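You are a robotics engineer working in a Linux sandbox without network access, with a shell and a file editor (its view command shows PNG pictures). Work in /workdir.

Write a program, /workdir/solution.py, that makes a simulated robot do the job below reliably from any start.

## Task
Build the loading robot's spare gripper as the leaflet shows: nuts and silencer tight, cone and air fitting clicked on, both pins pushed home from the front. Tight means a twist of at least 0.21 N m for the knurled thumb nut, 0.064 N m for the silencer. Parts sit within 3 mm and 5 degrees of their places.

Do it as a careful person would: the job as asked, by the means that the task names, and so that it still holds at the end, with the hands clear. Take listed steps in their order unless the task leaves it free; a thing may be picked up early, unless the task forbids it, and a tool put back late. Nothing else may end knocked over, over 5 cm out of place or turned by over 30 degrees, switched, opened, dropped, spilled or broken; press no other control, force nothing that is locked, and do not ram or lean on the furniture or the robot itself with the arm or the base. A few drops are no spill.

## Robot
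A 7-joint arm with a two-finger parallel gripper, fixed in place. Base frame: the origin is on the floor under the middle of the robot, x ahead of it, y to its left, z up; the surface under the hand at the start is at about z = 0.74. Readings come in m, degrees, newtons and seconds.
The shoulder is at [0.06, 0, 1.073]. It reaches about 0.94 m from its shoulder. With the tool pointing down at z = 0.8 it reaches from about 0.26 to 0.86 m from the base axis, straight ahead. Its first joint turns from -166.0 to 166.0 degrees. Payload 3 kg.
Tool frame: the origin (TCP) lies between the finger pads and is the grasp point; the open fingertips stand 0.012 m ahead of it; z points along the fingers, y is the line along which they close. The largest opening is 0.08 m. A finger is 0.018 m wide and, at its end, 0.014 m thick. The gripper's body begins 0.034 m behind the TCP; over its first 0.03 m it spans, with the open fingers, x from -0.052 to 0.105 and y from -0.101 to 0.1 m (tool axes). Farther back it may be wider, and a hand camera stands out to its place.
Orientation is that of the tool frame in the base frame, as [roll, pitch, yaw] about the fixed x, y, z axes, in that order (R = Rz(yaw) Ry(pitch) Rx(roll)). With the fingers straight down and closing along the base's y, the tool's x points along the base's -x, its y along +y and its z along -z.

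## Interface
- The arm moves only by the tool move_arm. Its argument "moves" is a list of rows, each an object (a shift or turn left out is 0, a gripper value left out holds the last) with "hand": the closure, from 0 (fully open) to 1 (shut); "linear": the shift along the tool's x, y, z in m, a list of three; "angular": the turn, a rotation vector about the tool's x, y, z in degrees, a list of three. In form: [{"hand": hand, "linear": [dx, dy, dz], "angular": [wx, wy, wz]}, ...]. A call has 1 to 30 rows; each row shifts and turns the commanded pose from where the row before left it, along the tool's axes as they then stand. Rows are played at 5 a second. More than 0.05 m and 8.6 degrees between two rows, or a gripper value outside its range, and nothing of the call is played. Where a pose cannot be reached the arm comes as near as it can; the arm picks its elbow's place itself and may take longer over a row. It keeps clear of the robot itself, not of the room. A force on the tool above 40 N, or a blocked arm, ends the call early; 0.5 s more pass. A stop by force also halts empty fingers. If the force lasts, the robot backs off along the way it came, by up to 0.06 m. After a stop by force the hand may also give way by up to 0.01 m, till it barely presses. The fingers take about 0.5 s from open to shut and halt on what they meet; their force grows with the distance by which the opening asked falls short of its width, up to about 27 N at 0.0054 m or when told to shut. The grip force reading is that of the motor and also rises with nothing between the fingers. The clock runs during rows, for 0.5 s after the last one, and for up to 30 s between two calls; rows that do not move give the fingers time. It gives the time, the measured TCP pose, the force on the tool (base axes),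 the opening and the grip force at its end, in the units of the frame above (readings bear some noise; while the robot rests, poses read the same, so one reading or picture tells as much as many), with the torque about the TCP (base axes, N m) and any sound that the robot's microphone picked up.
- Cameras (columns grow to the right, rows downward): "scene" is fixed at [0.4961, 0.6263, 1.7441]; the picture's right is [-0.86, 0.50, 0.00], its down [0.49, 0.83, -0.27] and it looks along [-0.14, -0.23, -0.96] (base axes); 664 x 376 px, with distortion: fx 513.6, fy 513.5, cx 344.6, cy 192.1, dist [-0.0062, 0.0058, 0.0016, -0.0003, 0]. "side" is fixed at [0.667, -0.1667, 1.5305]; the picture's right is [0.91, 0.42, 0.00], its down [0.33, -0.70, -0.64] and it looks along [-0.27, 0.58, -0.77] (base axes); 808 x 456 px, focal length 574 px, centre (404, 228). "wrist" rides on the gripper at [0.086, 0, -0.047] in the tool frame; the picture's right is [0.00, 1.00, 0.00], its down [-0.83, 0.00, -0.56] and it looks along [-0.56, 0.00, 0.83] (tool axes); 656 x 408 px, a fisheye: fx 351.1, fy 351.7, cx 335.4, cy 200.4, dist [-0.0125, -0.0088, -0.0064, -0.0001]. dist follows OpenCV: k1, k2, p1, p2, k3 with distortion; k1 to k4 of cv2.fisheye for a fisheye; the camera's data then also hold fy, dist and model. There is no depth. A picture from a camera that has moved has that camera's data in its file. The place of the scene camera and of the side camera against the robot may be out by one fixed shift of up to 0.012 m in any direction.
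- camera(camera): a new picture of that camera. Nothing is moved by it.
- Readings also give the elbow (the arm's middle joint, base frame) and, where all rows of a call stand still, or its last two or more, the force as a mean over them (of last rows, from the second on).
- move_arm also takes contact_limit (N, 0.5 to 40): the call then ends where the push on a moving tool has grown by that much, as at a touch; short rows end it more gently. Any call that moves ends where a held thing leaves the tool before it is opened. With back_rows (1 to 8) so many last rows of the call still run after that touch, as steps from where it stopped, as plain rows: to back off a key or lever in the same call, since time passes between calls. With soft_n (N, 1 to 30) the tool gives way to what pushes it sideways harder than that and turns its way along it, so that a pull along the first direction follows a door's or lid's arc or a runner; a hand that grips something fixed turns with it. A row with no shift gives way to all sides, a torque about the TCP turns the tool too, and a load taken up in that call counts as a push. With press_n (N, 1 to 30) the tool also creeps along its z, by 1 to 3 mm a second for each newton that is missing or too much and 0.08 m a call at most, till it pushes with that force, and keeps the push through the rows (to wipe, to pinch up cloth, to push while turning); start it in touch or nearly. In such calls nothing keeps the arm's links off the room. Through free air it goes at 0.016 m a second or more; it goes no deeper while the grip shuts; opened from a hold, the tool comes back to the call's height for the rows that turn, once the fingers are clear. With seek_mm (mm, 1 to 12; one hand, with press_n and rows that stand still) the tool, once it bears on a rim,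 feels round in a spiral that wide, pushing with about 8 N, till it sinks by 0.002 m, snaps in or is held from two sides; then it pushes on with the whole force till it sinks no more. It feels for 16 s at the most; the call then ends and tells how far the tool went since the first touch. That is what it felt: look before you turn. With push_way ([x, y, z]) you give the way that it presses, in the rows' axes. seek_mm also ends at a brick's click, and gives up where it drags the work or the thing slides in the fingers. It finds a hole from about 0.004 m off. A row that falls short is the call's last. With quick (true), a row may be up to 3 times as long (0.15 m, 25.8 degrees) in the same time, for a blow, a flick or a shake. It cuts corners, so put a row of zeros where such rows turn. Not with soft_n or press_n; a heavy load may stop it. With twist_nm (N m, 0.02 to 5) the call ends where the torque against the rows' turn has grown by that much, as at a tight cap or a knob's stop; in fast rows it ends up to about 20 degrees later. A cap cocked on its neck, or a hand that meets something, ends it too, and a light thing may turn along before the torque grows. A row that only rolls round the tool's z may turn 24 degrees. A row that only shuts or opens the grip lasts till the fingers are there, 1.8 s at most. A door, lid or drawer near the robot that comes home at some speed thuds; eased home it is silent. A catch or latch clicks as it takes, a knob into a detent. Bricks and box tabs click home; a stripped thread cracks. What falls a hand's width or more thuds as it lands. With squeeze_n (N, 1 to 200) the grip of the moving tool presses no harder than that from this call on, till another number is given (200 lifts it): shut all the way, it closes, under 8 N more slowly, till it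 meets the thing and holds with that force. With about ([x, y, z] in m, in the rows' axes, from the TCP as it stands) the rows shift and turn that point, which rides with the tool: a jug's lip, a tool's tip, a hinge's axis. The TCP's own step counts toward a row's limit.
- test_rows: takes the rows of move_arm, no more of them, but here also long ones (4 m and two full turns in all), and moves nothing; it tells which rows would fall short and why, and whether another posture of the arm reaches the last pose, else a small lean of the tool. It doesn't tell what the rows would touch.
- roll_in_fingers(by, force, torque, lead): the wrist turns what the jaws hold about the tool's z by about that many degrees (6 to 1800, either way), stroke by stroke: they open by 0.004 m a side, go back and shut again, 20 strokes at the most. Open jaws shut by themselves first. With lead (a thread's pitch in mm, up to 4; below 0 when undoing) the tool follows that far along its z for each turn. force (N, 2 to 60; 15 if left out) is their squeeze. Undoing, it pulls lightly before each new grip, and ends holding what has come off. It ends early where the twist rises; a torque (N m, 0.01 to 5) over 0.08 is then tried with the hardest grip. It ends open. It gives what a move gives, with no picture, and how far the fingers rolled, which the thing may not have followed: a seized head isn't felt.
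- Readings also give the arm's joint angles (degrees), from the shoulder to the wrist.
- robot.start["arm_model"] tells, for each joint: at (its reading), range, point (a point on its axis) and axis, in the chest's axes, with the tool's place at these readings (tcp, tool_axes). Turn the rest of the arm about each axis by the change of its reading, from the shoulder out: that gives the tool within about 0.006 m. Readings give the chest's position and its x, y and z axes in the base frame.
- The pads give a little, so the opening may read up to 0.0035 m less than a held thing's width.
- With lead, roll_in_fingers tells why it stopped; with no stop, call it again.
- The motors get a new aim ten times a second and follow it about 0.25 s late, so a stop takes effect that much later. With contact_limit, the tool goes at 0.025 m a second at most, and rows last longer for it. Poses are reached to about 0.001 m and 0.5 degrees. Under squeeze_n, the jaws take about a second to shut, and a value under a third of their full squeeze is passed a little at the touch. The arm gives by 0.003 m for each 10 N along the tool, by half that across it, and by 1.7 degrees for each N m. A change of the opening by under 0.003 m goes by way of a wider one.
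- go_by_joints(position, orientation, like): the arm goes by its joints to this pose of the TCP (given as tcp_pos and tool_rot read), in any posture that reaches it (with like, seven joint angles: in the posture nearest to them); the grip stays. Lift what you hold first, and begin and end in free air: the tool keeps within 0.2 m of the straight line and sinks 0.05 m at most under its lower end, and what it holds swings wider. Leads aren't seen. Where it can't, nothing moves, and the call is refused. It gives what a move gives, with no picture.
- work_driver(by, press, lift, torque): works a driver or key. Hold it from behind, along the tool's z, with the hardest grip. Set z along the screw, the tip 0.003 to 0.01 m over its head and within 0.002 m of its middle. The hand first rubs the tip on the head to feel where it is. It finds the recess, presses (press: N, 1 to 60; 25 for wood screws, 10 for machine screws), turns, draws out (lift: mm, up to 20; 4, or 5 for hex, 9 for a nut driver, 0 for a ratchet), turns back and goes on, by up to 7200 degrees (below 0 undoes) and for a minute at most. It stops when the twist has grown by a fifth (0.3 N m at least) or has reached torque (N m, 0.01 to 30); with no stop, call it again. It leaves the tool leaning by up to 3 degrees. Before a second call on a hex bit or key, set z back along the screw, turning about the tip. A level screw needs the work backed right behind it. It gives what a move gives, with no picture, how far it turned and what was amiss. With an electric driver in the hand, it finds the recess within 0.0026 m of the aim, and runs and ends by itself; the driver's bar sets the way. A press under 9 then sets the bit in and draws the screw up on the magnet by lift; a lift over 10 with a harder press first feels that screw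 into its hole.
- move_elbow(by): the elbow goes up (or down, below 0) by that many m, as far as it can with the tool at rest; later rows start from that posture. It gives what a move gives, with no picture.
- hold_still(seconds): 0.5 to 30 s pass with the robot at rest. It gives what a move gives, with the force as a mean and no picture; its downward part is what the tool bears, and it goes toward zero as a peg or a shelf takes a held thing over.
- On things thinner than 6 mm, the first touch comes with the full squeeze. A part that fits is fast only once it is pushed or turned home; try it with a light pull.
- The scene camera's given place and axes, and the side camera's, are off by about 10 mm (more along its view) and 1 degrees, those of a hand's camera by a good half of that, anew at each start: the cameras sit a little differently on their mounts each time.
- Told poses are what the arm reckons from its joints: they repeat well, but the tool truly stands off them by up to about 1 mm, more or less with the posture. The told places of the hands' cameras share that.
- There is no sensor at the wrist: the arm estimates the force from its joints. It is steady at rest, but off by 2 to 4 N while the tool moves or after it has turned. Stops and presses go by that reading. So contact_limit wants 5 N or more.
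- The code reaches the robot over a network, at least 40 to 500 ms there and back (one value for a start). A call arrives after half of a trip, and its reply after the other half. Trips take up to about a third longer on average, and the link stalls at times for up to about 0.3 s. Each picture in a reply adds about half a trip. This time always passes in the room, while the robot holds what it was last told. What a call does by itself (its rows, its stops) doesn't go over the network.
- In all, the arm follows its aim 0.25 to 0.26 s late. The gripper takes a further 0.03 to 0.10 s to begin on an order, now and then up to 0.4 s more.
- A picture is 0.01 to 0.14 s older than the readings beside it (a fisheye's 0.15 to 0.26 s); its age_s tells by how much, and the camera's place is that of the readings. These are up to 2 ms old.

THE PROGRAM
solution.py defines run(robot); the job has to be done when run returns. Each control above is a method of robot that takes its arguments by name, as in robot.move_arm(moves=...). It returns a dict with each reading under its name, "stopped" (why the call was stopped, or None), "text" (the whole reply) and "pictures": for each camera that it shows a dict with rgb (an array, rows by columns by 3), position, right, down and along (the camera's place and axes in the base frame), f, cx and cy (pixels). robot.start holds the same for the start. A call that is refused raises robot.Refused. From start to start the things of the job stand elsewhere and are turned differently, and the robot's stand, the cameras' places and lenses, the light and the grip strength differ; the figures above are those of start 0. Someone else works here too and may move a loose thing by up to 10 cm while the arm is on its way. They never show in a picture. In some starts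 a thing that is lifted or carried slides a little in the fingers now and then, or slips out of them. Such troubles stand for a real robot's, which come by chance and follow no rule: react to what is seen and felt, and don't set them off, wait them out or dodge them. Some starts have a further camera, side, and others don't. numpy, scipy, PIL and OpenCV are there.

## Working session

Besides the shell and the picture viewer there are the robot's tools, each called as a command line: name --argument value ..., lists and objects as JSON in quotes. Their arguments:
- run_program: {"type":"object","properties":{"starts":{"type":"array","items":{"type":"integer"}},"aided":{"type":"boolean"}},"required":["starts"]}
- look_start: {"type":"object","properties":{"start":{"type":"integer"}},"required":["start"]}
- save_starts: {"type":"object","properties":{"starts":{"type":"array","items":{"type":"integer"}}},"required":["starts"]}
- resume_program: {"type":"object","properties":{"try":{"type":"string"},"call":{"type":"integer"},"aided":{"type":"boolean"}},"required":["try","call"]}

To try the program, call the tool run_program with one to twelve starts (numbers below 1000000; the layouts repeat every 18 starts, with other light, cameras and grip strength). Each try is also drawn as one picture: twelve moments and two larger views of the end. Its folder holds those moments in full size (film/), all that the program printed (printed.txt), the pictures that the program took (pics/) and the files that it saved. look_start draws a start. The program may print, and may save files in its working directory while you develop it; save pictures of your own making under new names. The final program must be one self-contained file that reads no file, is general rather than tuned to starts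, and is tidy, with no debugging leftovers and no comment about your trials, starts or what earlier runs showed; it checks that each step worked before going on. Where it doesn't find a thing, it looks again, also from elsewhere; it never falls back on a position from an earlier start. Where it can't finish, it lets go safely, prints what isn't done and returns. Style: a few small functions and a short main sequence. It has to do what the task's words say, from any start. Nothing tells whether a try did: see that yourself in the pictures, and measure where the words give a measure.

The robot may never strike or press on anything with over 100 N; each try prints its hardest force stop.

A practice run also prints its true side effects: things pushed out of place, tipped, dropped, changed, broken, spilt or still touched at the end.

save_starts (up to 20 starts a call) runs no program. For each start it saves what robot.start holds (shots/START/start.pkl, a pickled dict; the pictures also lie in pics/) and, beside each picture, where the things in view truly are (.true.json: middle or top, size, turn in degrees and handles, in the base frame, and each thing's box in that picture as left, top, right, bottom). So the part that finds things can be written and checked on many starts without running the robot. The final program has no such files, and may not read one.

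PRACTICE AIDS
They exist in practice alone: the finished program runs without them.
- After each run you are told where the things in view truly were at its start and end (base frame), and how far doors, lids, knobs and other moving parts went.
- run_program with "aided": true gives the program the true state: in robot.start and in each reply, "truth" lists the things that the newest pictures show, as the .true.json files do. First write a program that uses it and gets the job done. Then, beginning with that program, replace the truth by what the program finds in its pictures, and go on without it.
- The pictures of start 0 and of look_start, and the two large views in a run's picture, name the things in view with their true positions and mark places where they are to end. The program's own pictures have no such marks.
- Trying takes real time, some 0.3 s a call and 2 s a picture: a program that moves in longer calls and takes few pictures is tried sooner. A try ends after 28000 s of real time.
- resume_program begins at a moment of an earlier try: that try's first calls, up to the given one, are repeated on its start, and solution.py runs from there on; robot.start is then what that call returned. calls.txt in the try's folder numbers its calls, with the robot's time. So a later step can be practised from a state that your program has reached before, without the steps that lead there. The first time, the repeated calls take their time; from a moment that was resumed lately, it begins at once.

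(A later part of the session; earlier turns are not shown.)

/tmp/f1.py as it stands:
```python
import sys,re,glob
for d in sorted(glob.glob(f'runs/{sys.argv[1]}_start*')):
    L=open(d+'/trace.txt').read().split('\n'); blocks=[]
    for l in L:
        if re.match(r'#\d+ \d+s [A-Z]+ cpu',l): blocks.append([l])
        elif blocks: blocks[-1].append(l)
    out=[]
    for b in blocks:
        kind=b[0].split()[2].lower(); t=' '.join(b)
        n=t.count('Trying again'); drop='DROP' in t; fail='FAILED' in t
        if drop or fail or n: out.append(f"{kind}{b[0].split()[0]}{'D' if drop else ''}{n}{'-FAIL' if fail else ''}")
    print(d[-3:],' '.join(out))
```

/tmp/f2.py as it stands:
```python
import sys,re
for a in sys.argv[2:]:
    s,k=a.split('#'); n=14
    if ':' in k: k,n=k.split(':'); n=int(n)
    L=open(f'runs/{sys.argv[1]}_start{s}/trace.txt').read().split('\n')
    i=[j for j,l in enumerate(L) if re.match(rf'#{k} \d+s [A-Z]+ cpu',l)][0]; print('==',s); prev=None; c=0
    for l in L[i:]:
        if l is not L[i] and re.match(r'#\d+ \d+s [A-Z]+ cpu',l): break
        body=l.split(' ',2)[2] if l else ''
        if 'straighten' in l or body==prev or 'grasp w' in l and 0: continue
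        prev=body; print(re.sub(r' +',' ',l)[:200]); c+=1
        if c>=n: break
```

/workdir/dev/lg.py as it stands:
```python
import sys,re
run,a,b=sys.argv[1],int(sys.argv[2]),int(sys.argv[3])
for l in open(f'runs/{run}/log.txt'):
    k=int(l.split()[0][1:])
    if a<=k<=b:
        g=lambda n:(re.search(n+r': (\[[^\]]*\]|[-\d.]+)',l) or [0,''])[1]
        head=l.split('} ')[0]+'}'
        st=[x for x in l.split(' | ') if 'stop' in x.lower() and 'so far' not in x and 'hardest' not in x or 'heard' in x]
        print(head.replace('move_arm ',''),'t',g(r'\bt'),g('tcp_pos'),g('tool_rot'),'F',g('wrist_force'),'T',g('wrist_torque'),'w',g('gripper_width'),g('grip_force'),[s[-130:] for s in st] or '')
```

run_program --starts '[300,301,302,303,304,305,306,307,308,309,310,311]'

```text
start 300: the program ran to its end; ended at 1954 s after 1060 calls; force stops 0; side effects: none; picture: runs/020_start300/film.png
truly, at the start (base frame, m): seal collar middle [0.108, 0.525, 0.744], turned 27.0 degrees; cylinder barrel middle [0.233, 0.616, 0.769], turned 160.0 degrees; piston middle [0.195, 0.807, 0.796], turned 125.0 degrees; return spring middle [0.201, 0.538, 0.756], turned 156.0 degrees; gripper head middle [0.221, 0.385, 0.758], turned -36.0 degrees; rod bush middle [0.275, 0.564, 0.759], turned -178.0 degrees; gripper jaw middle [0.636, 0.394, 0.782], turned 143.0 degrees; lock pin middle [0.374, 0.195, 0.756], turned 140.0 degrees; jaw pad middle [0.311, 0.272, 0.757], turned 67.0 degrees; gripper jaw middle [0.459, 0.451, 0.756], turned 44.0 degrees; lock pin middle [0.431, 0.191, 0.756], turned -45.0 degrees; jaw pad middle [0.49, 0.28, 0.757], turned 1.0 degrees; drive cone middle [0.139, 0.711, 0.754], turned 60.0 degrees; knurled thumb nut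 middle [0.143, 0.58, 0.75], turned -43.0 degrees; knurled thumb nut middle [0.032, 0.558, 0.75], turned -12.0 degrees; air fitting middle [0.608, 0.297, 0.765], turned -45.0 degrees
truly, at the end (base frame, m): seal collar middle [0.343, 0.456, 0.776], turned 61.0 degrees; cylinder barrel middle [0.344, 0.456, 0.809], turned 166.0 degrees; piston middle [0.344, 0.456, 0.844], turned 145.0 degrees; return spring middle [0.344, 0.456, 0.818], turned -122.0 degrees; gripper head middle [0.344, 0.456, 0.857], turned -45.0 degrees; rod bush middle [0.344, 0.456, 0.86], turned 180.0 degrees; gripper jaw middle [0.322, 0.478, 0.895], turned 135.0 degrees; lock pin middle [0.312, 0.47, 0.864], turned -48.0 degrees; jaw pad middle [0.322, 0.479, 0.925], turned 135.0 degrees; gripper jaw middle [0.366, 0.434, 0.895], turned 135.0 degrees; lock pin middle [0.356, 0.426, 0.864], turned -45.0 degrees; jaw pad middle [0.366, 0.434, 0.925], turned 135.0 degrees; drive cone middle [0.344, 0.456, 0.9], turned 68.0 degrees; knurled thumb nut middle [0.4, 0.4, 0.863], turned 166.0 degrees; knurled thumb nut middle [0.286, 0.513, 0.863], turned 42.0 degrees; air fitting middle [0.262, 0.46, 0.781], turned -70.0 degrees
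Trying again: the nut slipped out of the fingers.
Trying again: the nut does not sit right in the fingers.
Trying again: the pad slipped out of the fingers.
Trying again: the pad slipped out of the fingers.
Trying again: the pad does not go into its place.
The gripper is built.

start 301: the program ran to its end; ended at 1311 s after 813 calls; force stops 0; side effects: none; picture: runs/020_start301/film.png
truly, at the start (base frame, m): seal collar middle [0.408, 0.551, 0.744], turned 96.0 degrees; cylinder barrel middle [0.213, 0.503, 0.769], turned -69.0 degrees; piston middle [0.132, 0.74, 0.796], turned 136.0 degrees; return spring middle [0.08, 0.489, 0.756], turned -162.0 degrees; gripper head middle [0.286, 0.339, 0.758], turned -47.0 degrees; rod bush middle [0.146, 0.58, 0.759], turned 63.0 degrees; gripper jaw middle [0.383, 0.134, 0.782], turned -145.0 degrees; lock pin middle [0.424, 0.198, 0.756], turned -45.0 degrees; jaw pad middle [0.692, 0.377, 0.757], turned -62.0 degrees; gripper jaw middle [0.52, 0.239, 0.782], turned 108.0 degrees; lock pin middle [0.466, 0.156, 0.756], turned -45.0 degrees; jaw pad middle [0.62, 0.178, 0.757], turned 57.0 degrees; drive cone middle [0.161, 0.655, 0.754], turned -43.0 degrees; knurled thumb nut middle [0.154, 0.434, 0.75], turned -50.0 degrees; knurled thumb nut middle [0.05, 0.59, 0.75], turned -60.0 degrees; air fitting middle [0.643, 0.262, 0.765], turned -45.0 degrees
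truly, at the end (base frame, m): seal collar middle [0.379, 0.421, 0.776], turned 100.0 degrees; cylinder barrel middle [0.379, 0.421, 0.809], turned -79.0 degrees; piston middle [0.379, 0.421, 0.844], turned 99.0 degrees; return spring middle [0.379, 0.422, 0.818], turned 156.0 degrees; gripper head middle [0.379, 0.42, 0.857], turned -44.0 degrees; rod bush middle [0.379, 0.421, 0.86], turned 94.0 degrees; gripper jaw middle [0.357, 0.442, 0.895], turned -45.0 degrees; lock pin middle [0.347, 0.433, 0.864], turned -47.0 degrees; jaw pad middle [0.357, 0.443, 0.925], turned -45.0 degrees; gripper jaw middle [0.401, 0.399, 0.895], turned 135.0 degrees; lock pin middle [0.392, 0.39, 0.864], turned -45.0 degrees; jaw pad middle [0.402, 0.399, 0.925], turned 135.0 degrees; drive cone middle [0.379, 0.421, 0.9], turned -68.0 degrees; knurled thumb nut middle [0.322, 0.477, 0.863], turned -21.0 degrees; knurled thumb nut middle [0.435, 0.364, 0.863], turned -24.0 degrees; air fitting middle [0.298, 0.425, 0.781], turned -72.0 degrees
The gripper is built.

start 302: the program ran to its end; ended at 1421 s after 832 calls; force stops 1, the hardest at 40 N; side effects: none; picture: runs/020_start302/film.png
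truly, at the start (base frame, m): seal collar middle [0.373, -0.009, 0.744], turned -171.0 degrees; cylinder barrel middle [0.562, -0.052, 0.769], turned -101.0 degrees; piston middle [0.503, -0.325, 0.796], turned -19.0 degrees; return spring middle [0.567, -0.154, 0.756], turned 21.0 degrees; gripper head middle [0.325, -0.195, 0.758], turned 165.0 degrees; rod bush middle [0.43, -0.362, 0.759], turned 41.0 degrees; gripper jaw middle [0.09, -0.5, 0.782], turned 59.0 degrees; lock pin middle [0.042, -0.374, 0.748], turned -68.0 degrees; jaw pad middle [0.355, -0.504, 0.757], turned -133.0 degrees; gripper jaw middle [0.403, -0.399, 0.782], turned -103.0 degrees; lock pin middle [0.015, -0.466, 0.756], turned -135.0 degrees; jaw pad middle [0.29, -0.581, 0.757], turned 32.0 degrees; drive cone middle [0.493, -0.253, 0.754], turned 154.0 degrees; knurled thumb nut middle [0.473, -0.163, 0.75], turned -140.0 degrees; knurled thumb nut middle [0.469, -0.055, 0.75], turned 164.0 degrees; air fitting middle [0.12, -0.643, 0.765], turned -135.0 degrees
truly, at the end (base frame, m): seal collar middle [0.279, -0.378, 0.776], turned 161.0 degrees; cylinder barrel middle [0.279, -0.379, 0.809], turned -120.0 degrees; piston middle [0.279, -0.378, 0.844], turned -55.0 degrees; return spring middle [0.28, -0.377, 0.818], turned -23.0 degrees; gripper head middle [0.279, -0.379, 0.857], turned -135.0 degrees; rod bush middle [0.279, -0.378, 0.86], turned 60.0 degrees; gripper jaw middle [0.301, -0.357, 0.895], turned -135.0 degrees; lock pin middle [0.249, -0.392, 0.864], turned -135.0 degrees; jaw pad middle [0.258, -0.401, 0.925], turned -135.0 degrees; gripper jaw middle [0.258, -0.401, 0.895], turned -135.0 degrees; lock pin middle [0.292, -0.349, 0.864], turned -135.0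 degrees; jaw pad middle [0.301, -0.357, 0.925], turned 45.0 degrees; drive cone middle [0.279, -0.378, 0.9], turned 124.0 degrees; knurled thumb nut middle [0.336, -0.322, 0.863], turned -80.0 degrees; knurled thumb nut middle [0.223, -0.435, 0.863], turned -136.0 degrees; air fitting middle [0.284, -0.298, 0.781], turned -7.0 degrees
The gripper is built.

start 303: the program ran to its end; ended at 1390 s after 908 calls; force stops 1, the hardest at 40 N; side effects: none; picture: runs/020_start303/film.png
truly, at the start (base frame, m): seal collar middle [0.013, 0.541, 0.744], turned 179.0 degrees; cylinder barrel middle [0.241, 0.599, 0.769], turned -98.0 degrees; piston middle [0.183, 0.527, 0.796], turned -41.0 degrees; return spring middle [0.13, 0.482, 0.756], turned 53.0 degrees; gripper head middle [0.26, 0.291, 0.758], turned 114.0 degrees; rod bush middle [0.176, 0.432, 0.759], turned -29.0 degrees; gripper jaw middle [0.444, 0.547, 0.782], turned -36.0 degrees; lock pin middle [0.398, 0.205, 0.751], turned -119.0 degrees; jaw pad middle [0.617, 0.394, 0.757], turned 5.0 degrees; gripper jaw middle [0.541, 0.451, 0.782], turned -37.0 degrees; lock pin middle [0.466, 0.156, 0.756], turned -45.0 degrees; jaw pad middle [0.769, 0.324, 0.757], turned 5.0 degrees; drive cone middle [0.142, 0.56, 0.754], turned -58.0 degrees; knurled thumb nut middle [0.109, 0.527, 0.75], turned -45.0 degrees; knurled thumb nut middle [0.073, 0.603, 0.75], turned 123.0 degrees; air fitting middle [0.623, 0.287, 0.762], turned -51.0 degrees
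truly, at the end (base frame, m): seal collar middle [0.378, 0.421, 0.776], turned 147.0 degrees; cylinder barrel middle [0.379, 0.421, 0.809], turned -95.0 degrees; piston middle [0.379, 0.421, 0.844], turned -56.0 degrees; return spring middle [0.378, 0.42, 0.818], turned 16.0 degrees; gripper head middle [0.379, 0.421, 0.857], turned 135.0 degrees; rod bush middle [0.379, 0.421, 0.86], turned 60.0 degrees; gripper jaw middle [0.401, 0.399, 0.895], turned -45.0 degrees; lock pin middle [0.348, 0.434, 0.864], turned -45.0 degrees; jaw pad middle [0.358, 0.443, 0.925], turned -45.0 degrees; gripper jaw middle [0.357, 0.443, 0.895], turned -45.0 degrees; lock pin middle [0.392, 0.39, 0.864], turned -43.0 degrees; jaw pad middle [0.401, 0.4, 0.925], turned -45.0 degrees; drive cone middle [0.379, 0.421, 0.9], turned -84.0 degrees; knurled thumb nut middle [0.322, 0.477, 0.863], turned 15.0 degrees; knurled thumb nut middle [0.435, 0.364, 0.863], turned -94.0 degrees; air fitting middle [0.298, 0.425, 0.781], turned 1.0 degrees
Trying again: the nut slipped out of the fingers.
Trying again: the nut slipped out of the fingers.
The gripper is built.

start 304: the program ran to its end; ended at 1282 s after 826 calls; force stops 2, the hardest at 40 N; side effects: none; picture: runs/020_start304/film.png
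truly, at the start (base frame, m): seal collar middle [0.503, 0.357, 0.744], turned -173.0 degrees; cylinder barrel middle [0.804, 0.01, 0.769], turned -126.0 degrees; piston middle [0.762, 0.142, 0.796], turned 10.0 degrees; return spring middle [0.696, 0.368, 0.756], turned -29.0 degrees; gripper head middle [0.507, 0.003, 0.758], turned 109.0 degrees; rod bush middle [0.785, 0.232, 0.759], turned -178.0 degrees; gripper jaw middle [0.726, 0.081, 0.782], turned -27.0 degrees; lock pin middle [0.54, -0.259, 0.756], turned -90.0 degrees; jaw pad middle [0.81, -0.18, 0.757], turned -89.0 degrees; gripper jaw middle [0.633, -0.323, 0.782], turned 177.0 degrees; lock pin middle [0.54, -0.319, 0.756], turned -90.0 degrees; jaw pad middle [0.799, -0.102, 0.757], turned 134.0 degrees; drive cone middle [0.688, 0.189, 0.754], turned -119.0 degrees; knurled thumb nut middle [0.638, 0.117, 0.75], turned -101.0 degrees; knurled thumb nut middle [0.533, 0.273, 0.75], turned -84.0 degrees; air fitting middle [0.74, -0.37, 0.765], turned -90.0 degrees
truly, at the end (base frame, m): seal collar middle [0.665, -0.07, 0.776], turned 175.0 degrees; cylinder barrel middle [0.665, -0.07, 0.809], turned -69.0 degrees; piston middle [0.666, -0.07, 0.844], turned 0.0 degrees; return spring middle [0.666, -0.07, 0.818], turned -58.0 degrees; gripper head middle [0.665, -0.07, 0.857], turned 90.0 degrees; rod bush middle [0.665, -0.07, 0.86], turned -117.0 degrees; gripper jaw middle [0.665, -0.101, 0.895], turned -90.0 degrees; lock pin middle [0.652, -0.101, 0.864], turned -89.0 degrees; jaw pad middle [0.665, -0.039, 0.925], turned -90.0 degrees; gripper jaw middle [0.665, -0.039, 0.895], turned -90.0 degrees; lock pin middle [0.653, -0.04, 0.864], turned -92.0 degrees; jaw pad middle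 [0.666, -0.101, 0.925], turned -90.0 degrees; drive cone middle [0.666, -0.07, 0.9], turned -177.0 degrees; knurled thumb nut middle [0.665, -0.15, 0.863], turned 42.0 degrees; knurled thumb nut middle [0.665, 0.01, 0.863], turned -23.0 degrees; air fitting middle [0.611, -0.01, 0.781], turned -37.0 degrees
The gripper is built.

start 305: the program ran to its end; ended at 1266 s after 769 calls; force stops 1, the hardest at 40 N; side effects: none; picture: runs/020_start305/film.png
truly, at the start (base frame, m): seal collar middle [0.407, 0.582, 0.744], turned -69.0 degrees; cylinder barrel middle [0.242, 0.493, 0.769], turned 110.0 degrees; piston middle [0.205, 0.432, 0.796], turned 121.0 degrees; return spring middle [0.556, 0.222, 0.756], turned 129.0 degrees; gripper head middle [0.319, 0.273, 0.758], turned -43.0 degrees; rod bush middle [0.355, 0.664, 0.759], turned 9.0 degrees; gripper jaw middle [0.562, 0.055, 0.782], turned 120.0 degrees; lock pin middle [0.459, 0.163, 0.756], turned -45.0 degrees; jaw pad middle [0.698, 0.308, 0.757], turned -69.0 degrees; gripper jaw middle [0.445, 0.491, 0.782], turned -12.0 degrees; lock pin middle [0.502, 0.121, 0.756], turned -45.0 degrees; jaw pad middle [0.251, 0.269, 0.757], turned 48.0 degrees; drive cone middle [0.237, 0.64, 0.754], turned 129.0 degrees; knurled thumb nut middle [0.13, 0.421, 0.75], turned -30.0 degrees; knurled thumb nut middle [0.112, 0.557, 0.75], turned -44.0 degrees; air fitting middle [0.679, 0.226, 0.765], turned -45.0 degrees
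truly, at the end (base frame, m): seal collar middle [0.414, 0.385, 0.776], turned -40.0 degrees; cylinder barrel middle [0.414, 0.386, 0.809], turned 108.0 degrees; piston middle [0.413, 0.386, 0.844], turned 83.0 degrees; return spring middle [0.412, 0.387, 0.818], turned 147.0 degrees; gripper head middle [0.413, 0.386, 0.857], turned -45.0 degrees; rod bush middle [0.413, 0.386, 0.86], turned 58.0 degrees; gripper jaw middle [0.392, 0.408, 0.895], turned -45.0 degrees; lock pin middle [0.426, 0.355, 0.864], turned -44.0 degrees; jaw pad middle [0.391, 0.408, 0.925], turned -45.0 degrees; gripper jaw middle [0.436, 0.364, 0.895], turned -45.0 degrees; lock pin middle [0.382, 0.399, 0.864], turned -47.0 degrees; jaw pad middle [0.436, 0.365, 0.925], turned -45.0 degrees; drive cone middle [0.413, 0.386, 0.9], turned 88.0 degrees; knurled thumb nut middle [0.47, 0.329, 0.863], turned 15.0 degrees; knurled thumb nut middle [0.357, 0.442, 0.863], turned 7.0 degrees; air fitting middle [0.333, 0.39, 0.781], turned -51.0 degrees
The gripper is built.

start 306: the program ran to its end; ended at 1311 s after 806 calls; force stops 0; side effects: none; picture: runs/020_start306/film.png
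truly, at the start (base frame, m): seal collar middle [0.194, 0.629, 0.744], turned -111.0 degrees; cylinder barrel middle [0.244, 0.49, 0.769], turned 55.0 degrees; piston middle [0.196, 0.409, 0.796], turned 138.0 degrees; return spring middle [0.294, 0.675, 0.756], turned -70.0 degrees; gripper head middle [0.297, 0.286, 0.758], turned -42.0 degrees; rod bush middle [0.335, 0.54, 0.759], turned -78.0 degrees; gripper jaw middle [0.53, 0.47, 0.782], turned -171.0 degrees; lock pin middle [0.459, 0.163, 0.756], turned -45.0 degrees; jaw pad middle [0.462, 0.572, 0.757], turned -108.0 degrees; gripper jaw middle [0.665, 0.347, 0.745], turned -139.0 degrees; lock pin middle [0.502, 0.121, 0.756], turned -45.0 degrees; jaw pad middle [0.557, 0.229, 0.757], turned -160.0 degrees; drive cone middle [0.317, 0.615, 0.754], turned -50.0 degrees; knurled thumb nut middle [0.129, 0.432, 0.75], turned -36.0 degrees; knurled thumb nut middle [0.148, 0.546, 0.75], turned -10.0 degrees; air fitting middle [0.679, 0.226, 0.765], turned -45.0 degrees
truly, at the end (base frame, m): seal collar middle [0.414, 0.386, 0.776], turned -70.0 degrees; cylinder barrel middle [0.414, 0.386, 0.809], turned 35.0 degrees; piston middle [0.414, 0.386, 0.844], turned 120.0 degrees; return spring middle [0.415, 0.387, 0.818], turned -94.0 degrees; gripper head middle [0.414, 0.385, 0.857], turned -45.0 degrees; rod bush middle [0.414, 0.386, 0.86], turned -2.0 degrees; gripper jaw middle [0.392, 0.407, 0.895], turned -44.0 degrees; lock pin middle [0.427, 0.354, 0.864], turned -44.0 degrees; jaw pad middle [0.392, 0.407, 0.925], turned -44.0 degrees; gripper jaw middle [0.436, 0.363, 0.895], turned 135.0 degrees; lock pin middle [0.382, 0.398, 0.864], turned -47.0 degrees; jaw pad middle [0.436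, 0.364, 0.925], turned 135.0 degrees; drive cone middle [0.414, 0.386, 0.9], turned -82.0 degrees; knurled thumb nut middle [0.47, 0.329, 0.863], turned 19.0 degrees; knurled thumb nut middle [0.357, 0.442, 0.863], turned 46.0 degrees; air fitting middle [0.333, 0.39, 0.781], turned -64.0 degrees
Trying again: the fingers did not close on the spring.
The gripper is built.

start 307: the program ran to its end; ended at 1243 s after 799 calls; force stops 0; side effects: none; picture: runs/020_start307/film.png
truly, at the start (base frame, m): seal collar middle [0.714, 0.063, 0.744], turned 9.0 degrees; cylinder barrel middle [0.612, -0.156, 0.769], turned -158.0 degrees; piston middle [0.775, -0.081, 0.796], turned -87.0 degrees; return spring middle [0.369, -0.255, 0.756], turned 178.0 degrees; gripper head middle [0.384, -0.151, 0.758], turned -129.0 degrees; rod bush middle [0.662, -0.202, 0.759], turned -90.0 degrees; gripper jaw middle [0.488, -0.512, 0.782], turned -12.0 degrees; lock pin middle [0.269, -0.353, 0.756], turned -135.0 degrees; jaw pad middle [0.518, -0.462, 0.757], turned 150.0 degrees; gripper jaw middle [0.149, -0.387, 0.782], turned -80.0 degrees; lock pin middle [0.227, -0.395, 0.756], turned -135.0 degrees; jaw pad middle [0.426, -0.62, 0.757], turned 175.0 degrees; drive cone middle [0.722, -0.148, 0.754], turned -144.0 degrees; knurled thumb nut middle [0.546, -0.08, 0.75], turned -112.0 degrees; knurled thumb nut middle [0.619, -0.033, 0.75], turned -127.0 degrees; air fitting middle [0.332, -0.573, 0.765], turned -135.0 degrees
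truly, at the end (base frame, m): seal collar middle [0.492, -0.308, 0.776], turned -11.0 degrees; cylinder barrel middle [0.492, -0.308, 0.809], turned -170.0 degrees; piston middle [0.492, -0.308, 0.844], turned -110.0 degrees; return spring middle [0.493, -0.308, 0.818], turned 178.0 degrees; gripper head middle [0.492, -0.308, 0.857], turned -135.0 degrees; rod bush middle [0.492, -0.308, 0.86], turned -16.0 degrees; gripper jaw middle [0.514, -0.286, 0.895], turned 45.0 degrees; lock pin middle [0.505, -0.277, 0.864], turned -137.0 degrees; jaw pad middle [0.47, -0.329, 0.925], turned -135.0 degrees; gripper jaw middle [0.47, -0.33, 0.895], turned 45.0 degrees; lock pin middle [0.46, -0.321, 0.864], turned -133.0 degrees; jaw pad middle [0.513, -0.286, 0.925], turned -135.0 degrees; drive cone middle [0.492, -0.308, 0.9], turned -159.0 degrees; knurled thumb nut middle [0.548, -0.251, 0.863], turned -63.0 degrees; knurled thumb nut middle [0.435, -0.364, 0.863], turned -85.0 degrees; air fitting middle [0.496, -0.227, 0.781], turned -74.0 degrees
Trying again: the pad slipped out of the fingers.
The gripper is built.

start 308: the program ran to its end; ended at 1248 s after 789 calls; force stops 0; side effects: none; picture: runs/020_start308/film.png
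truly, at the start (base frame, m): seal collar middle [0.139, 0.669, 0.744], turned 139.0 degrees; cylinder barrel middle [0.203, 0.624, 0.769], turned 89.0 degrees; piston middle [0.404, 0.69, 0.796], turned -61.0 degrees; return spring middle [0.069, 0.528, 0.756], turned -132.0 degrees; gripper head middle [0.247, 0.357, 0.758], turned -41.0 degrees; rod bush middle [0.262, 0.438, 0.759], turned 75.0 degrees; gripper jaw middle [0.748, 0.296, 0.782], turned -83.0 degrees; lock pin middle [0.418, 0.258, 0.756], turned 90.0 degrees; jaw pad middle [0.492, 0.542, 0.757], turned -173.0 degrees; gripper jaw middle [0.492, 0.359, 0.782], turned -170.0 degrees; lock pin middle [0.466, 0.227, 0.756], turned -45.0 degrees; jaw pad middle [0.484, 0.12, 0.757], turned 144.0 degrees; drive cone middle [0.216, 0.779, 0.754], turned 170.0 degrees; knurled thumb nut middle [0.124, 0.598, 0.75], turned -63.0 degrees; knurled thumb nut middle [0.044, 0.679, 0.75], turned 107.0 degrees; air fitting middle [0.643, 0.332, 0.765], turned -45.0 degrees
truly, at the end (base frame, m): seal collar middle [0.378, 0.492, 0.776], turned 112.0 degrees; cylinder barrel middle [0.379, 0.491, 0.809], turned 79.0 degrees; piston middle [0.379, 0.491, 0.844], turned -79.0 degrees; return spring middle [0.379, 0.491, 0.818], turned -164.0 degrees; gripper head middle [0.378, 0.492, 0.857], turned -45.0 degrees; rod bush middle [0.378, 0.491, 0.86], turned 135.0 degrees; gripper jaw middle [0.357, 0.514, 0.895], turned -45.0 degrees; lock pin middle [0.392, 0.461, 0.864], turned -44.0 degrees; jaw pad middle [0.401, 0.47, 0.925], turned 135.0 degrees; gripper jaw middle [0.4, 0.47, 0.895], turned 135.0 degrees; lock pin middle [0.348, 0.505, 0.864], turned -47.0 degrees; jaw pad middle [0.357, 0.514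, 0.925], turned 135.0 degrees; drive cone middle [0.379, 0.491, 0.9], turned 156.0 degrees; knurled thumb nut middle [0.322, 0.548, 0.863], turned -22.0 degrees; knurled thumb nut middle [0.435, 0.435, 0.863], turned 152.0 degrees; air fitting middle [0.298, 0.496, 0.781], turned -53.0 degrees
Trying again: the pin slipped out of the fingers.
The gripper is built.

start 309: the program ran to its end; ended at 1350 s after 845 calls; force stops 2, the hardest at 40 N; side effects: none; picture: runs/020_start309/film.png
truly, at the start (base frame, m): seal collar middle [-0.007, 0.56, 0.744], turned -60.0 degrees; cylinder barrel middle [0.288, 0.585, 0.769], turned 31.0 degrees; piston middle [0.432, 0.477, 0.796], turned 124.0 degrees; return spring middle [0.371, 0.508, 0.756], turned -125.0 degrees; gripper head middle [0.318, 0.239, 0.758], turned -45.0 degrees; rod bush middle [0.168, 0.441, 0.759], turned 31.0 degrees; gripper jaw middle [0.476, 0.206, 0.782], turned 53.0 degrees; lock pin middle [0.424, 0.128, 0.756], turned -45.0 degrees; jaw pad middle [0.742, 0.339, 0.757], turned -69.0 degrees; gripper jaw middle [0.572, 0.127, 0.782], turned 17.0 degrees; lock pin middle [0.466, 0.085, 0.756], turned -45.0 degrees; jaw pad middle [0.573, 0.346, 0.757], turned 59.0 degrees; drive cone middle [0.135, 0.494, 0.754], turned -19.0 degrees; knurled thumb nut middle [0.094, 0.433, 0.75], turned -34.0 degrees; knurled thumb nut middle [0.048, 0.511, 0.75], turned -92.0 degrees; air fitting middle [0.646, 0.21, 0.762], turned -137.0 degrees
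truly, at the end (base frame, m): seal collar middle [0.379, 0.35, 0.776], turned -80.0 degrees; cylinder barrel middle [0.379, 0.35, 0.809], turned 32.0 degrees; piston middle [0.379, 0.351, 0.844], turned 118.0 degrees; return spring middle [0.378, 0.35, 0.818], turned -155.0 degrees; gripper head middle [0.379, 0.35, 0.857], turned -45.0 degrees; rod bush middle [0.379, 0.351, 0.86], turned 60.0 degrees; gripper jaw middle [0.401, 0.328, 0.895], turned -45.0 degrees; lock pin middle [0.392, 0.319, 0.864], turned -44.0 degrees; jaw pad middle [0.357, 0.372, 0.925], turned -45.0 degrees; gripper jaw middle [0.357, 0.372, 0.895], turned 135.0 degrees; lock pin middle [0.348, 0.362, 0.864], turned -47.0 degrees; jaw pad middle [0.4, 0.328, 0.925], turned 135.0 degrees; drive cone middle [0.379, 0.351, 0.9], turned -73.0 degrees; knurled thumb nut middle [0.435, 0.294, 0.863], turned 16.0 degrees; knurled thumb nut middle [0.322, 0.407, 0.863], turned -39.0 degrees; air fitting middle [0.298, 0.354, 0.781], turned -131.0 degrees
Trying again: the nut slipped out of the fingers.
The gripper is built.

start 310: the program ran to its end; ended at 1228 s after 783 calls; force stops 1, the hardest at 49 N; side effects: none; picture: runs/020_start310/film.png
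truly, at the start (base frame, m): seal collar middle [0.475, 0.552, 0.744], turned -165.0 degrees; cylinder barrel middle [0.565, 0.341, 0.769], turned -88.0 degrees; piston middle [0.473, 0.238, 0.796], turned -55.0 degrees; return spring middle [0.57, 0.281, 0.756], turned 43.0 degrees; gripper head middle [0.727, 0.097, 0.758], turned 98.0 degrees; rod bush middle [0.694, 0.248, 0.759], turned 143.0 degrees; gripper jaw middle [0.782, -0.197, 0.782], turned 40.0 degrees; lock pin middle [0.49, -0.059, 0.756], turned -90.0 degrees; jaw pad middle [0.505, -0.252, 0.757], turned 172.0 degrees; gripper jaw middle [0.661, -0.134, 0.786], turned -72.0 degrees; lock pin middle [0.492, -0.111, 0.756], turned -123.0 degrees; jaw pad middle [0.521, -0.178, 0.757], turned 136.0 degrees; drive cone middle [0.617, 0.453, 0.754], turned -91.0 degrees; knurled thumb nut middle [0.485, 0.411, 0.75], turned -103.0 degrees; knurled thumb nut middle [0.567, 0.509, 0.75], turned -96.0 degrees; air fitting middle [0.69, -0.17, 0.765], turned -90.0 degrees
truly, at the end (base frame, m): seal collar middle [0.616, 0.13, 0.776], turned 164.0 degrees; cylinder barrel middle [0.615, 0.129, 0.809], turned -116.0 degrees; piston middle [0.615, 0.129, 0.844], turned -81.0 degrees; return spring middle [0.614, 0.129, 0.818], turned 14.0 degrees; gripper head middle [0.615, 0.13, 0.857], turned 90.0 degrees; rod bush middle [0.615, 0.129, 0.86], turned -117.0 degrees; gripper jaw middle [0.616, 0.161, 0.895], turned 90.0 degrees; lock pin middle [0.603, 0.099, 0.864], turned -88.0 degrees; jaw pad middle [0.616, 0.161, 0.925], turned -90.0 degrees; gripper jaw middle [0.615, 0.099, 0.895], turned 90.0 degrees; lock pin middle [0.603, 0.161, 0.864], turned -93.0 degrees; jaw pad middle [0.616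, 0.099, 0.925], turned 90.0 degrees; drive cone middle [0.615, 0.129, 0.9], turned -108.0 degrees; knurled thumb nut middle [0.615, 0.21, 0.863], turned -61.0 degrees; knurled thumb nut middle [0.615, 0.05, 0.863], turned -47.0 degrees; air fitting middle [0.561, 0.19, 0.781], turned 149.0 degrees
Trying again: the arm did not get to where it was sent.
The gripper is built.

start 311: the program ran to its end; ended at 1179 s after 778 calls; force stops 0; side effects: none; picture: runs/020_start311/film.png
truly, at the start (base frame, m): seal collar middle [0.096, 0.732, 0.744], turned -133.0 degrees; cylinder barrel middle [0.34, 0.738, 0.769], turned -57.0 degrees; piston middle [0.266, 0.659, 0.796], turned -114.0 degrees; return spring middle [0.175, 0.505, 0.756], turned -71.0 degrees; gripper head middle [0.337, 0.391, 0.758], turned 130.0 degrees; rod bush middle [0.234, 0.509, 0.759], turned 161.0 degrees; gripper jaw middle [0.627, 0.506, 0.782], turned 106.0 degrees; lock pin middle [0.494, 0.269, 0.756], turned -45.0 degrees; jaw pad middle [0.548, 0.54, 0.757], turned -6.0 degrees; gripper jaw middle [0.605, 0.568, 0.782], turned 14.0 degrees; lock pin middle [0.537, 0.227, 0.756], turned -45.0 degrees; jaw pad middle [0.422, 0.644, 0.757], turned 65.0 degrees; drive cone middle [0.306, 0.622, 0.754], turned -51.0 degrees; knurled thumb nut middle [0.144, 0.549, 0.75], turned -9.0 degrees; knurled thumb nut middle [0.125, 0.611, 0.75], turned -57.0 degrees; air fitting middle [0.714, 0.332, 0.765], turned -45.0 degrees
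truly, at the end (base frame, m): seal collar middle [0.45, 0.492, 0.776], turned -134.0 degrees; cylinder barrel middle [0.449, 0.492, 0.809], turned -50.0 degrees; piston middle [0.45, 0.492, 0.844], turned -137.0 degrees; return spring middle [0.449, 0.493, 0.818], turned -113.0 degrees; gripper head middle [0.45, 0.491, 0.857], turned 135.0 degrees; rod bush middle [0.45, 0.492, 0.86], turned -149.0 degrees; gripper jaw middle [0.428, 0.513, 0.895], turned 135.0 degrees; lock pin middle [0.418, 0.503, 0.864], turned -46.0 degrees; jaw pad middle [0.472, 0.469, 0.925], turned -45.0 degrees; gripper jaw middle [0.472, 0.469, 0.895], turned 135.0 degrees; lock pin middle [0.463, 0.461, 0.864], turned -44.0 degrees; jaw pad middle [0.428, 0.513, 0.925], turned -46.0 degrees; drive cone middle [0.45, 0.492, 0.9], turned -85.0 degrees; knurled thumb nut middle [0.392, 0.548, 0.863], turned 41.0 degrees; knurled thumb nut middle [0.506, 0.435, 0.863], turned -11.0 degrees; air fitting middle [0.368, 0.496, 0.781], turned 119.0 degrees
The gripper is built.
```

```bash
cd /workdir; python3 /tmp/f1.py 020; grep -h "passed its limit\|blocked\|leant" runs/020_*/trace.txt | cut -c1-200 | head -20; grep -B8 -A6 "did not get" runs/020_start310/trace.txt | cut -c1-200; grep -B6 -A8 "did not close" runs/020_start306/trace.txt | cut -c1-200
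```

```text
300 nut#2781 nut#4561 pad#9011 pad#9452
301 
302 
303 nut#3191 nut#5171
304 
305 
306 spring#2421
307 pad#7361
308 pin#6741
309 nut#4571
310 pin#7001
311 
#468 765s     ! ['stopped in row 5: the force on the tool passed its limit at 40 N (the readings are from after the stop); the commanded pose is now the measured one']
#496 749s     ! ['stopped in row 3: the force on the tool passed its limit at 40 N (the readings are from after the stop); the commanded pose is now the measured one']
#481 732s     ! ['stopped in row 5: the force on the tool passed its limit at 40 N (the readings are from after the stop); the commanded pose is now the measured one']
#633 946s     ! ['stopped in row 5: the force on the tool passed its limit at 40 N (the readings are from after the stop); the commanded pose is now the measured one']
#573 885s     ! ['stopped in row 5: the force on the tool passed its limit at 40 N (the readings are from after the stop); the commanded pose is now the measured one']
#428 686s     ! ['stopped in row 3: the force on the tool passed its limit at 40 N (the readings are from after the stop); the commanded pose is now the measured one']
#443 706s     ! ['stopped in row 5: the force on the tool passed its limit at 40 N (the readings are from after the stop); the commanded pose is now the measured one']
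#737 1149s     ! ['stopped in row 2: the force on the tool passed its limit at 49 N (the readings are from after the stop); the commanded pose is now the measured one']
#718 1116s   fasten True  left 0.9 F [ 0.4 -3.8 -0.2]
#722 1122s   straighten [-27, 15, 29, 138, 63, 41, -52] > [10, -12, 1, 131, 0, 61, 11]
#724 1125s   inspect 2.6 [(2.6, 0.83), (3.6, 0.83), (7.5, 0.58)] 
#725 1125s   plan holds pin[31, -15, 92]z0.0 1.00 c13.5 lean 0/0 roll 124/124 w15 at [-0.   4.7 71. ]
#731 1141s   grasp w 14.6 off [ 0.4  0.2 -0.4 -0.4  0.2  0.4] F [ 0.6 -0.4 -0.4] g 35.8
#732 1142s   push True [2.6, 2.0] at [0.4 0.4 2. ] F [-0.5  0.4  0.5] J [8, 14, 3, 134, -2, 32, -167]
#734 1145s   fasten True  left 2.1 F [0.2 0.5 1.1]
#737 1149s     ! ['stopped in row 2: the force on the tool passed its limit at 49 N (the readings are from after the stop); the commanded pose is now the measured one']
#738 1150s >> Trying again: the arm did not get to where it was sent.
#740 1156s   inspect 0.1 [(0.1, 0.87), (2.2, 0.66), (10.9, 0.34)] 
#740 1156s PAD cpu 75
#742 1161s   look True [0.95, 0.95] moved [ 0.1  0.1  0.   0.   0.  -0.6] 
#743 1161s   plan holds pad[383, -110, -15] 0.86 c2.4 lean 0/0 roll -24/29 w40.8 at [-0. -0. 27.]
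#748 1169s   grasp w 40.4 off [ 0.7  0.3 -0.2  0.1  0.4  0. ] F [ 0.3 -0.1  0.8] g 35.8
#751 1175s   regard True 21 [ 0.   0.1 -0.8 -0.2  0.2  0.1] 0.93 0.93 
#236 391s   push True [57.9, 0.1] at [-0.6 -0.2  0.1] F [-1.6  0.   2.7] J [54, 13, -7, 133, 3, 35, -26]
#238 394s   fasten True  left 0.1 F [-0.5  0.4  2. ]
#242 399s   inspect 0.2 [(0.2, 0.72), (3.9, 0.56), (12.6, 0.49)] 
#242 399s SPRING cpu 42
#244 404s   look True [0.94, 0.9] moved [ 0.3  0.7 -0.  -0.   0.  -1. ] 
#245 404s   plan holds spring[-290, 121, -17] 0.91 c3.4 lean 0/0 roll -23/-32 w20.4 at [ 0.  0. 30.]
#257 420s >> Trying again: the fingers did not close on the spring.
#259 424s   inspect None [(0.3, 0.06), (95.8, 0.13), (91.5, 0.13)] 
#261 427s   inspect 0.2 [(0.2, 0.63), (13.2, 0.43), (6.4, 0.43)] 
#267 435s   stock 3 ['spring[-233, 177, -17] 0.91 '] missing {} []
#269 439s   look True [0.94, 0.93] moved [-0.5  0.2  0.  -0.   0.   3. ] 
#270 439s   plan holds spring[-233, 177, -17] 0.91 c3.4 lean 0/0 roll -34/-38 w20.4 at [-0.  0. 30.]
#276 448s   grasp w 20.0 off [-0.3  0.2 -0.   0.  -0.4  0.3] F [ 1.   0.8 -0.6] g 42.0
#279 453s   regard True 21 [ 1.  -0.  -0.5  0.1 -5.   0. ] 0.64 0.68 
#284 465s   push True [105.3, 40.1] at [ 0.1  1.2 40.1] F [3.1 1.9 1.8] J [53, 16, -5, 129, 1, 40, -8]
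```

View /workdir/runs/020_start300/film.png

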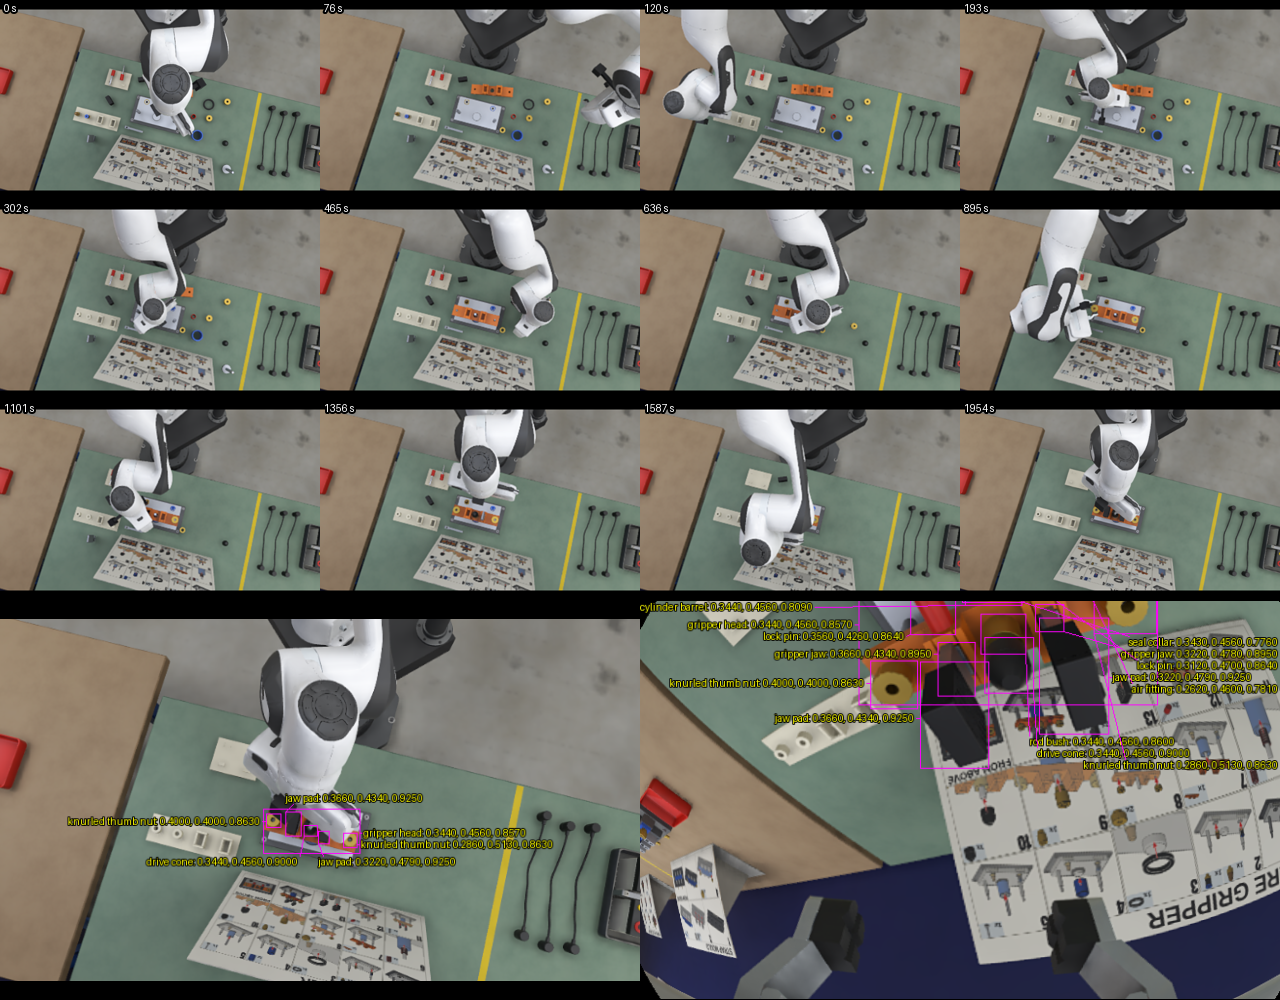

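```bash
cd /workdir; python3 dev/lg.py 020_start310 731 739 | cut -c1-330; sed -n '/^#700 /,/^#724 /p' runs/020_start310/trace.txt | cut -c1-200; grep -h "inspect [0-9-]" runs/020_*/trace.txt | awk '{print $4}' | sort -n | uniq -c | tail -12
```

```text
#731 n=3 {} t 1141.3 [0.5672, 0.0986, 0.8691] [179.6, -0.2, -0.4] F [0.5, -0.4, -0.4] T [0.04, 0.01, -0.04] w 0.0146 35.8 
#732 n=4 {'contact_limit': 6} t 1142.4 [0.5678, 0.0989, 0.8691] [179.6, -0.2, -0.4] F [-0.5, 0.4, 0.5] T [-0.03, -0.03, -0.02] w 0.0146 36.6 ["he force on the tool changed by as much as was asked; the commanded pose now lies on the row's line, as far along as the tool got\n"]
#733 n=7 {'press_n': 13, 'push_way': [1.0, -0.0062, 0.0035]} t 1144.4 [0.5678, 0.0992, 0.8691] [179.7, 0.1, -0.3] F [-14.5, -0.9, 4.2] T [0.01, 0.02, -0.06] w 0.0146 35.9 
#734 n=2 {} t 1145.4 [0.5677, 0.0992, 0.8691] [-180.0, -0.3, -0.3] F [0.2, 0.5, 1.1] T [0.03, -0.06, -0.03] w 0.0146 35.5 
#735 n=1 {'squeeze_n': 200} t 1146.3 [0.5677, 0.0992, 0.8691] [-180.0, -0.3, -0.3] F [0.2, 0.5, 1.1] T [0.04, -0.06, -0.03] w 0.0237 0.0 
#736 n=4 {} t 1147.7 [0.5475, 0.0986, 0.8721] [-179.9, 1.6, -0.4] F [25.8, 1.9, -0.6] T [0.11, 1.53, 0.14] w 0.0237 0.0 
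#737 n=23 {} t 1148.6 [0.5433, 0.0988, 0.887] [-179.7, 2.7, -0.2] F [3.1, 2.7, 1.8] T [-0.23, 0.26, 0.13] w 0.0237 0.1 ['the force on the tool passed its limit at 49 N (the readings are from after the stop); the commanded pose is now the measured one\n']
#738 n=2 {} t 1149.6 [0.5487, 0.0978, 0.9131] [180.0, 3.0, -0.2] F [1.6, 0.9, 0.2] T [0.06, 0.1, -0.02] w 0.0237 0.0 
#739 n=29 {} t 1156.0 [0.5608, 0.1055, 0.9755] [179.7, 20.3, 154.6] F [3.2, 4.0, -0.4] T [-0.76, 0.69, 0.15] w 0.0237 0.0 
#700 1077s   inspect 0.3 [(0.3, 0.82), (4.1, 0.53), (9.1, 0.38)] 
#700 1077s PIN cpu 63
#702 1085s   look True [0.93, 0.93] moved [ 0.4 -2.2  0.6 -0.5 -1.2 -0.1] 
#703 1085s   plan holds pin[189, -125, -15]z0.0 0.84 c13.4 lean 4/43 roll -36/-57 w15 at [-3.4 -6.4 71.2]
#710 1099s   grasp w 14.6 off [ 0.1  0.2 -0.1 -0.  -0.1 -0.1] F [-0.4  0.9 -0.4] g 36.1
#713 1103s   regard True 27 [ 0.4 -0.1  0.1  0.1 -0.5  0.2] 0.64 0.64 
#716 1113s   push True [55.6, 0.6] at [-0.3 -0.7  0.6] F [-0.6 -3.4 -0.3] J [-26, 18, 28, 133, 59, 41, -48]
#718 1116s   fasten True  left 0.9 F [ 0.4 -3.8 -0.2]
#722 1122s   straighten [-27, 15, 29, 138, 63, 41, -52] > [10, -12, 1, 131, 0, 61, 11]
#724 1125s   inspect 2.6 [(2.6, 0.83), (3.6, 0.83), (7.5, 0.58)] 
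      1 1.6
      2 1.7
      1 1.8
      2 2.0
      2 2.1
      1 2.2
      1 2.5
      1 2.6
      1 3.1
      1 3.3
      1 7.0
      1 7.2
```

```bash
cd /workdir; python3 /tmp/f2.py 020 '300#456:22' '300#945:40' | grep -v "FORGET\|None$\|went since" | cut -c1-170; for k in PIN PAD JAW CONE BUSH HEAD FITTING COLLAR BARREL PISTON; do echo -n "$k: "; awk -v K=$k '/ cpu /{k=$3} /inspect [-0-9]/{if(k==K) printf "%s ", $4}' runs/020_*/trace.txt; echo; done
```

```text
== 300
#456 710s NUT cpu 44
#458 713s look True [0.84, 0.82] moved [-0.3 0.8 0. -0. 0. -0.1] 
#459 713s plan holds nut[-259, -25, -22]z-1.0 0.90 c5.8 lean 0/0 roll -29/-29 w28.6 at [-0. -0. 6.3]
#459 713s detour 0 nut[-259, -25, -22]z-1.0 0.90 end z -1.0
#465 753s grasp w 28.4 off [ 0.2 -0.5 -0.2 -0.1 -0.4 0.1] F [ 2.2 -0.5 -0. ] g 22.1
#465 753s set down at [-255. -35. -10.4]
#468 755s regard True 27 [-0.1 -0.1 -0.4 -0. -1.1 0. ] 0.82 0.82 
#478 769s stock 3 ['nut[-255, -36, -22]z-1.0 0.87 '] missing {} []
#480 772s look True [0.84, 0.85] moved [-0.3 0.2 -0. -0. 0. 32.5] 
#481 772s plan holds nut[-254, -35, -22]z-1.0 0.87 c5.8 lean 0/0 roll -26/-26 w28.6 at [-0. -0. 6.3]
#481 772s detour 1 nut[-254, -35, -22]z-1.0 0.87 end z -1.0
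#487 812s grasp w 28.4 off [ 0.2 0. -0. -0.2 -0.1 -0.3] F [-0.4 1. -0.7] g 22.4
#487 812s set down at [-255. -35. -10.4]
#490 815s regard True 27 [-0.4 0. 0. 0.1 -0.6 0. ] 0.81 0.81 
#500 828s stock 3 ['nut[-255, -36, -22]z-1.0 0.88 '] missing {} []
#502 832s look True [0.84, 0.84] moved [-0. -0. 0. -0. -0. -0.3] 
#503 832s plan holds nut[-255, -36, -22]z-1.0 0.88 c5.8 lean 0/0 roll -18/-18 w28.6 at [-0. -0. 6.3]
== 300
#945 1627s PAD cpu 223
#949 1633s look True [0.84, 0.84] moved [ 0.2 -0.1 0.7 0.1 0.1 -0.1] 
#950 1633s plan holds pad[180, 20, -23]z0.0 0.86 c15.4 lean 21/21 roll -6/15 w40.8 at [ 9.2 0. 17.1]
#951 1633s plan holds pad[180, 20, -23]z0.0 0.86 c15.3 lean 21/20 roll -6/-3 w40.8 at [ 9.2 0. 17.1]
#951 1633s detour 0 pad[180, 20, -23]z0.0 0.86 end z 0.0
#957 1650s grasp w 40.5 off [ 0.1 -0.3 1. 0.1 0.3 0.2] F [ 0.8 -0.6 0.5] g 22.2
#957 1650s set down at [364.3 -66.3 -22.6]
#959 1655s ! ['stopped in row 12: the held thing left the tool; the commanded pose is now the measured one']
#960 1656s >> Trying again: the pad slipped out of the fingers.
#964 1663s inspect None [(-0.6, 0.12), (11.7, 0.15), (19.5, 0.13)] 
#966 1665s inspect -0.4 [(-0.4, 0.79), (3.3, 0.4), (7.7, 0.25)] 
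#972 1674s stock 3 ['pad[322, -36, -24]z-0.0 0.97 '] missing {} []
#974 1679s look True [0.95, 0.95] moved [ 0. 0. -0.1 -0.3 0.4 -0.1] 
#975 1679s plan holds pad[322, -36, -24]z0.0 0.97 c23.0 lean 30/60 roll -3/-144 w40.8 at [ 8.7 -0. 27. ]
#981 1690s grasp w 40.3 off [-0.1 -0.5 -0.1 0.1 0.3 -0.1] F [-1.6 0.5 1.1] g 21.7
#984 1696s regard True 21 [-0.2 0. -0.5 -0.2 -0.9 0.1] 0.92 0.94 
#994 1757s push False [38.0, 30.9, 31.1, 30.9] at [-5.2 -2.8 30.9] F [2.3 0.1 4.3] J [58, 14, -22, 126, 69, 76, 41]
#996 1758s regard True 21 [-0. 0. -0. -0.1 -0. 0.1] 0.94 0.94 
#1006 1819s push False [38.0, 30.7, 30.5] at [-5.5 -6.4 30.5] F [-0.8 0. 3.3] J [51, 13, -14, 127, 67, 75, 41]
#1008 1820s regard True 21 [-3.6 -0. 3.1 -0. -2.4 0. ] 0.63 0.85 
#1018 1882s push False [38.0, 25.8, 25.6] at [ 0.6 -2.6 25.6] F [-0.5 -0.3 2.5] J [43, 15, -8, 125, 66, 78, 40]
#1019 1883s >> Trying again: the pad does not go into its place.
#1019 1883s set down at [372.7 -61.1 -22.5]
#1022 1890s regard True 27 [ 0.5 0. -0.5 0. 0.8 -0. ] 0.93 0.96 
#1030 1903s inspect None [(-0.4, 0.07), (31.6, 0.1), (24.3, 0.1)] 
#1032 1906s inspect -0.2 [(-0.2, 0.77), (2.3, 0.55), (7.8, 0.26)] 
#1034 1911s look True [0.38, 0.7] moved [-0.8 0.1 -5. 0.1 -0.1 0. ] 
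#1035 1911s plan holds pad[364, -53, -23]z0.1 1.00 c14.6 lean 32/55 roll 30/36 w40.8 at [ 7.7 -0. 27.4]
#1043 1923s grasp w 40.5 off [-0.3 0.1 -0.1 0.3 -0.1 -0.4] F [-1.2 0.2 -0.2] g 21.8
#1046 1929s regard True 21 [-1.8 0. 0.7 -0.1 3.1 0.1] 0.92 0.92 
PIN: 0.5 1.4 2.1 1.3 0.7 1.0 0.7 0.3 0.6 2.0 2.0 0.7 1.3 1.4 1.1 0.2 1.0 0.9 -0.0 1.3 1.3 0.8 0.3 2.6 0.1 2.2 1.1 
PAD: 0.2 -0.6 -0.4 -0.2 -0.3 0.3 0.2 0.3 0.1 -0.0 -0.3 -0.7 -0.1 -0.1 0.0 -0.6 -0.2 -0.1 -0.6 -0.8 -0.2 0.3 -0.5 -0.2 0.4 0.3 -1.0 -1.0 
JAW: 1.6 1.0 0.6 1.0 0.6 1.0 0.6 0.8 0.7 0.7 1.0 1.0 0.6 0.7 1.2 1.0 1.0 1.1 0.7 0.6 1.7 1.8 1.0 0.0 
CONE: 0.7 0.6 0.2 0.4 0.2 0.5 0.2 0.3 0.4 0.4 0.6 0.6 
BUSH: 0.8 0.4 0.4 -0.3 0.1 0.2 0.0 0.5 0.5 0.3 0.4 0.2 
HEAD: -0.6 -0.3 -0.5 -0.4 -0.6 -0.2 -0.8 -0.6 -0.5 -0.6 0.1 -0.4 
FITTING: -0.2 0.4 -0.4 -0.6 -0.2 -0.1 -0.7 -0.7 -0.3 -0.2 0.3 -0.7 
COLLAR: -0.3 -0.5 -0.9 -1.9 -0.6 -0.6 -0.3 -0.4 -0.7 -1.2 -0.2 0.2 
BARREL: 0.0 -0.0 -0.0 -0.4 -0.3 1.3 -0.2 -0.2 -0.2 -0.6 0.2 0.2 
PISTON: 1.0 1.7 1.0 0.6 -0.0 0.4 0.2 1.1 0.9 0.6 0.9 0.2 
```

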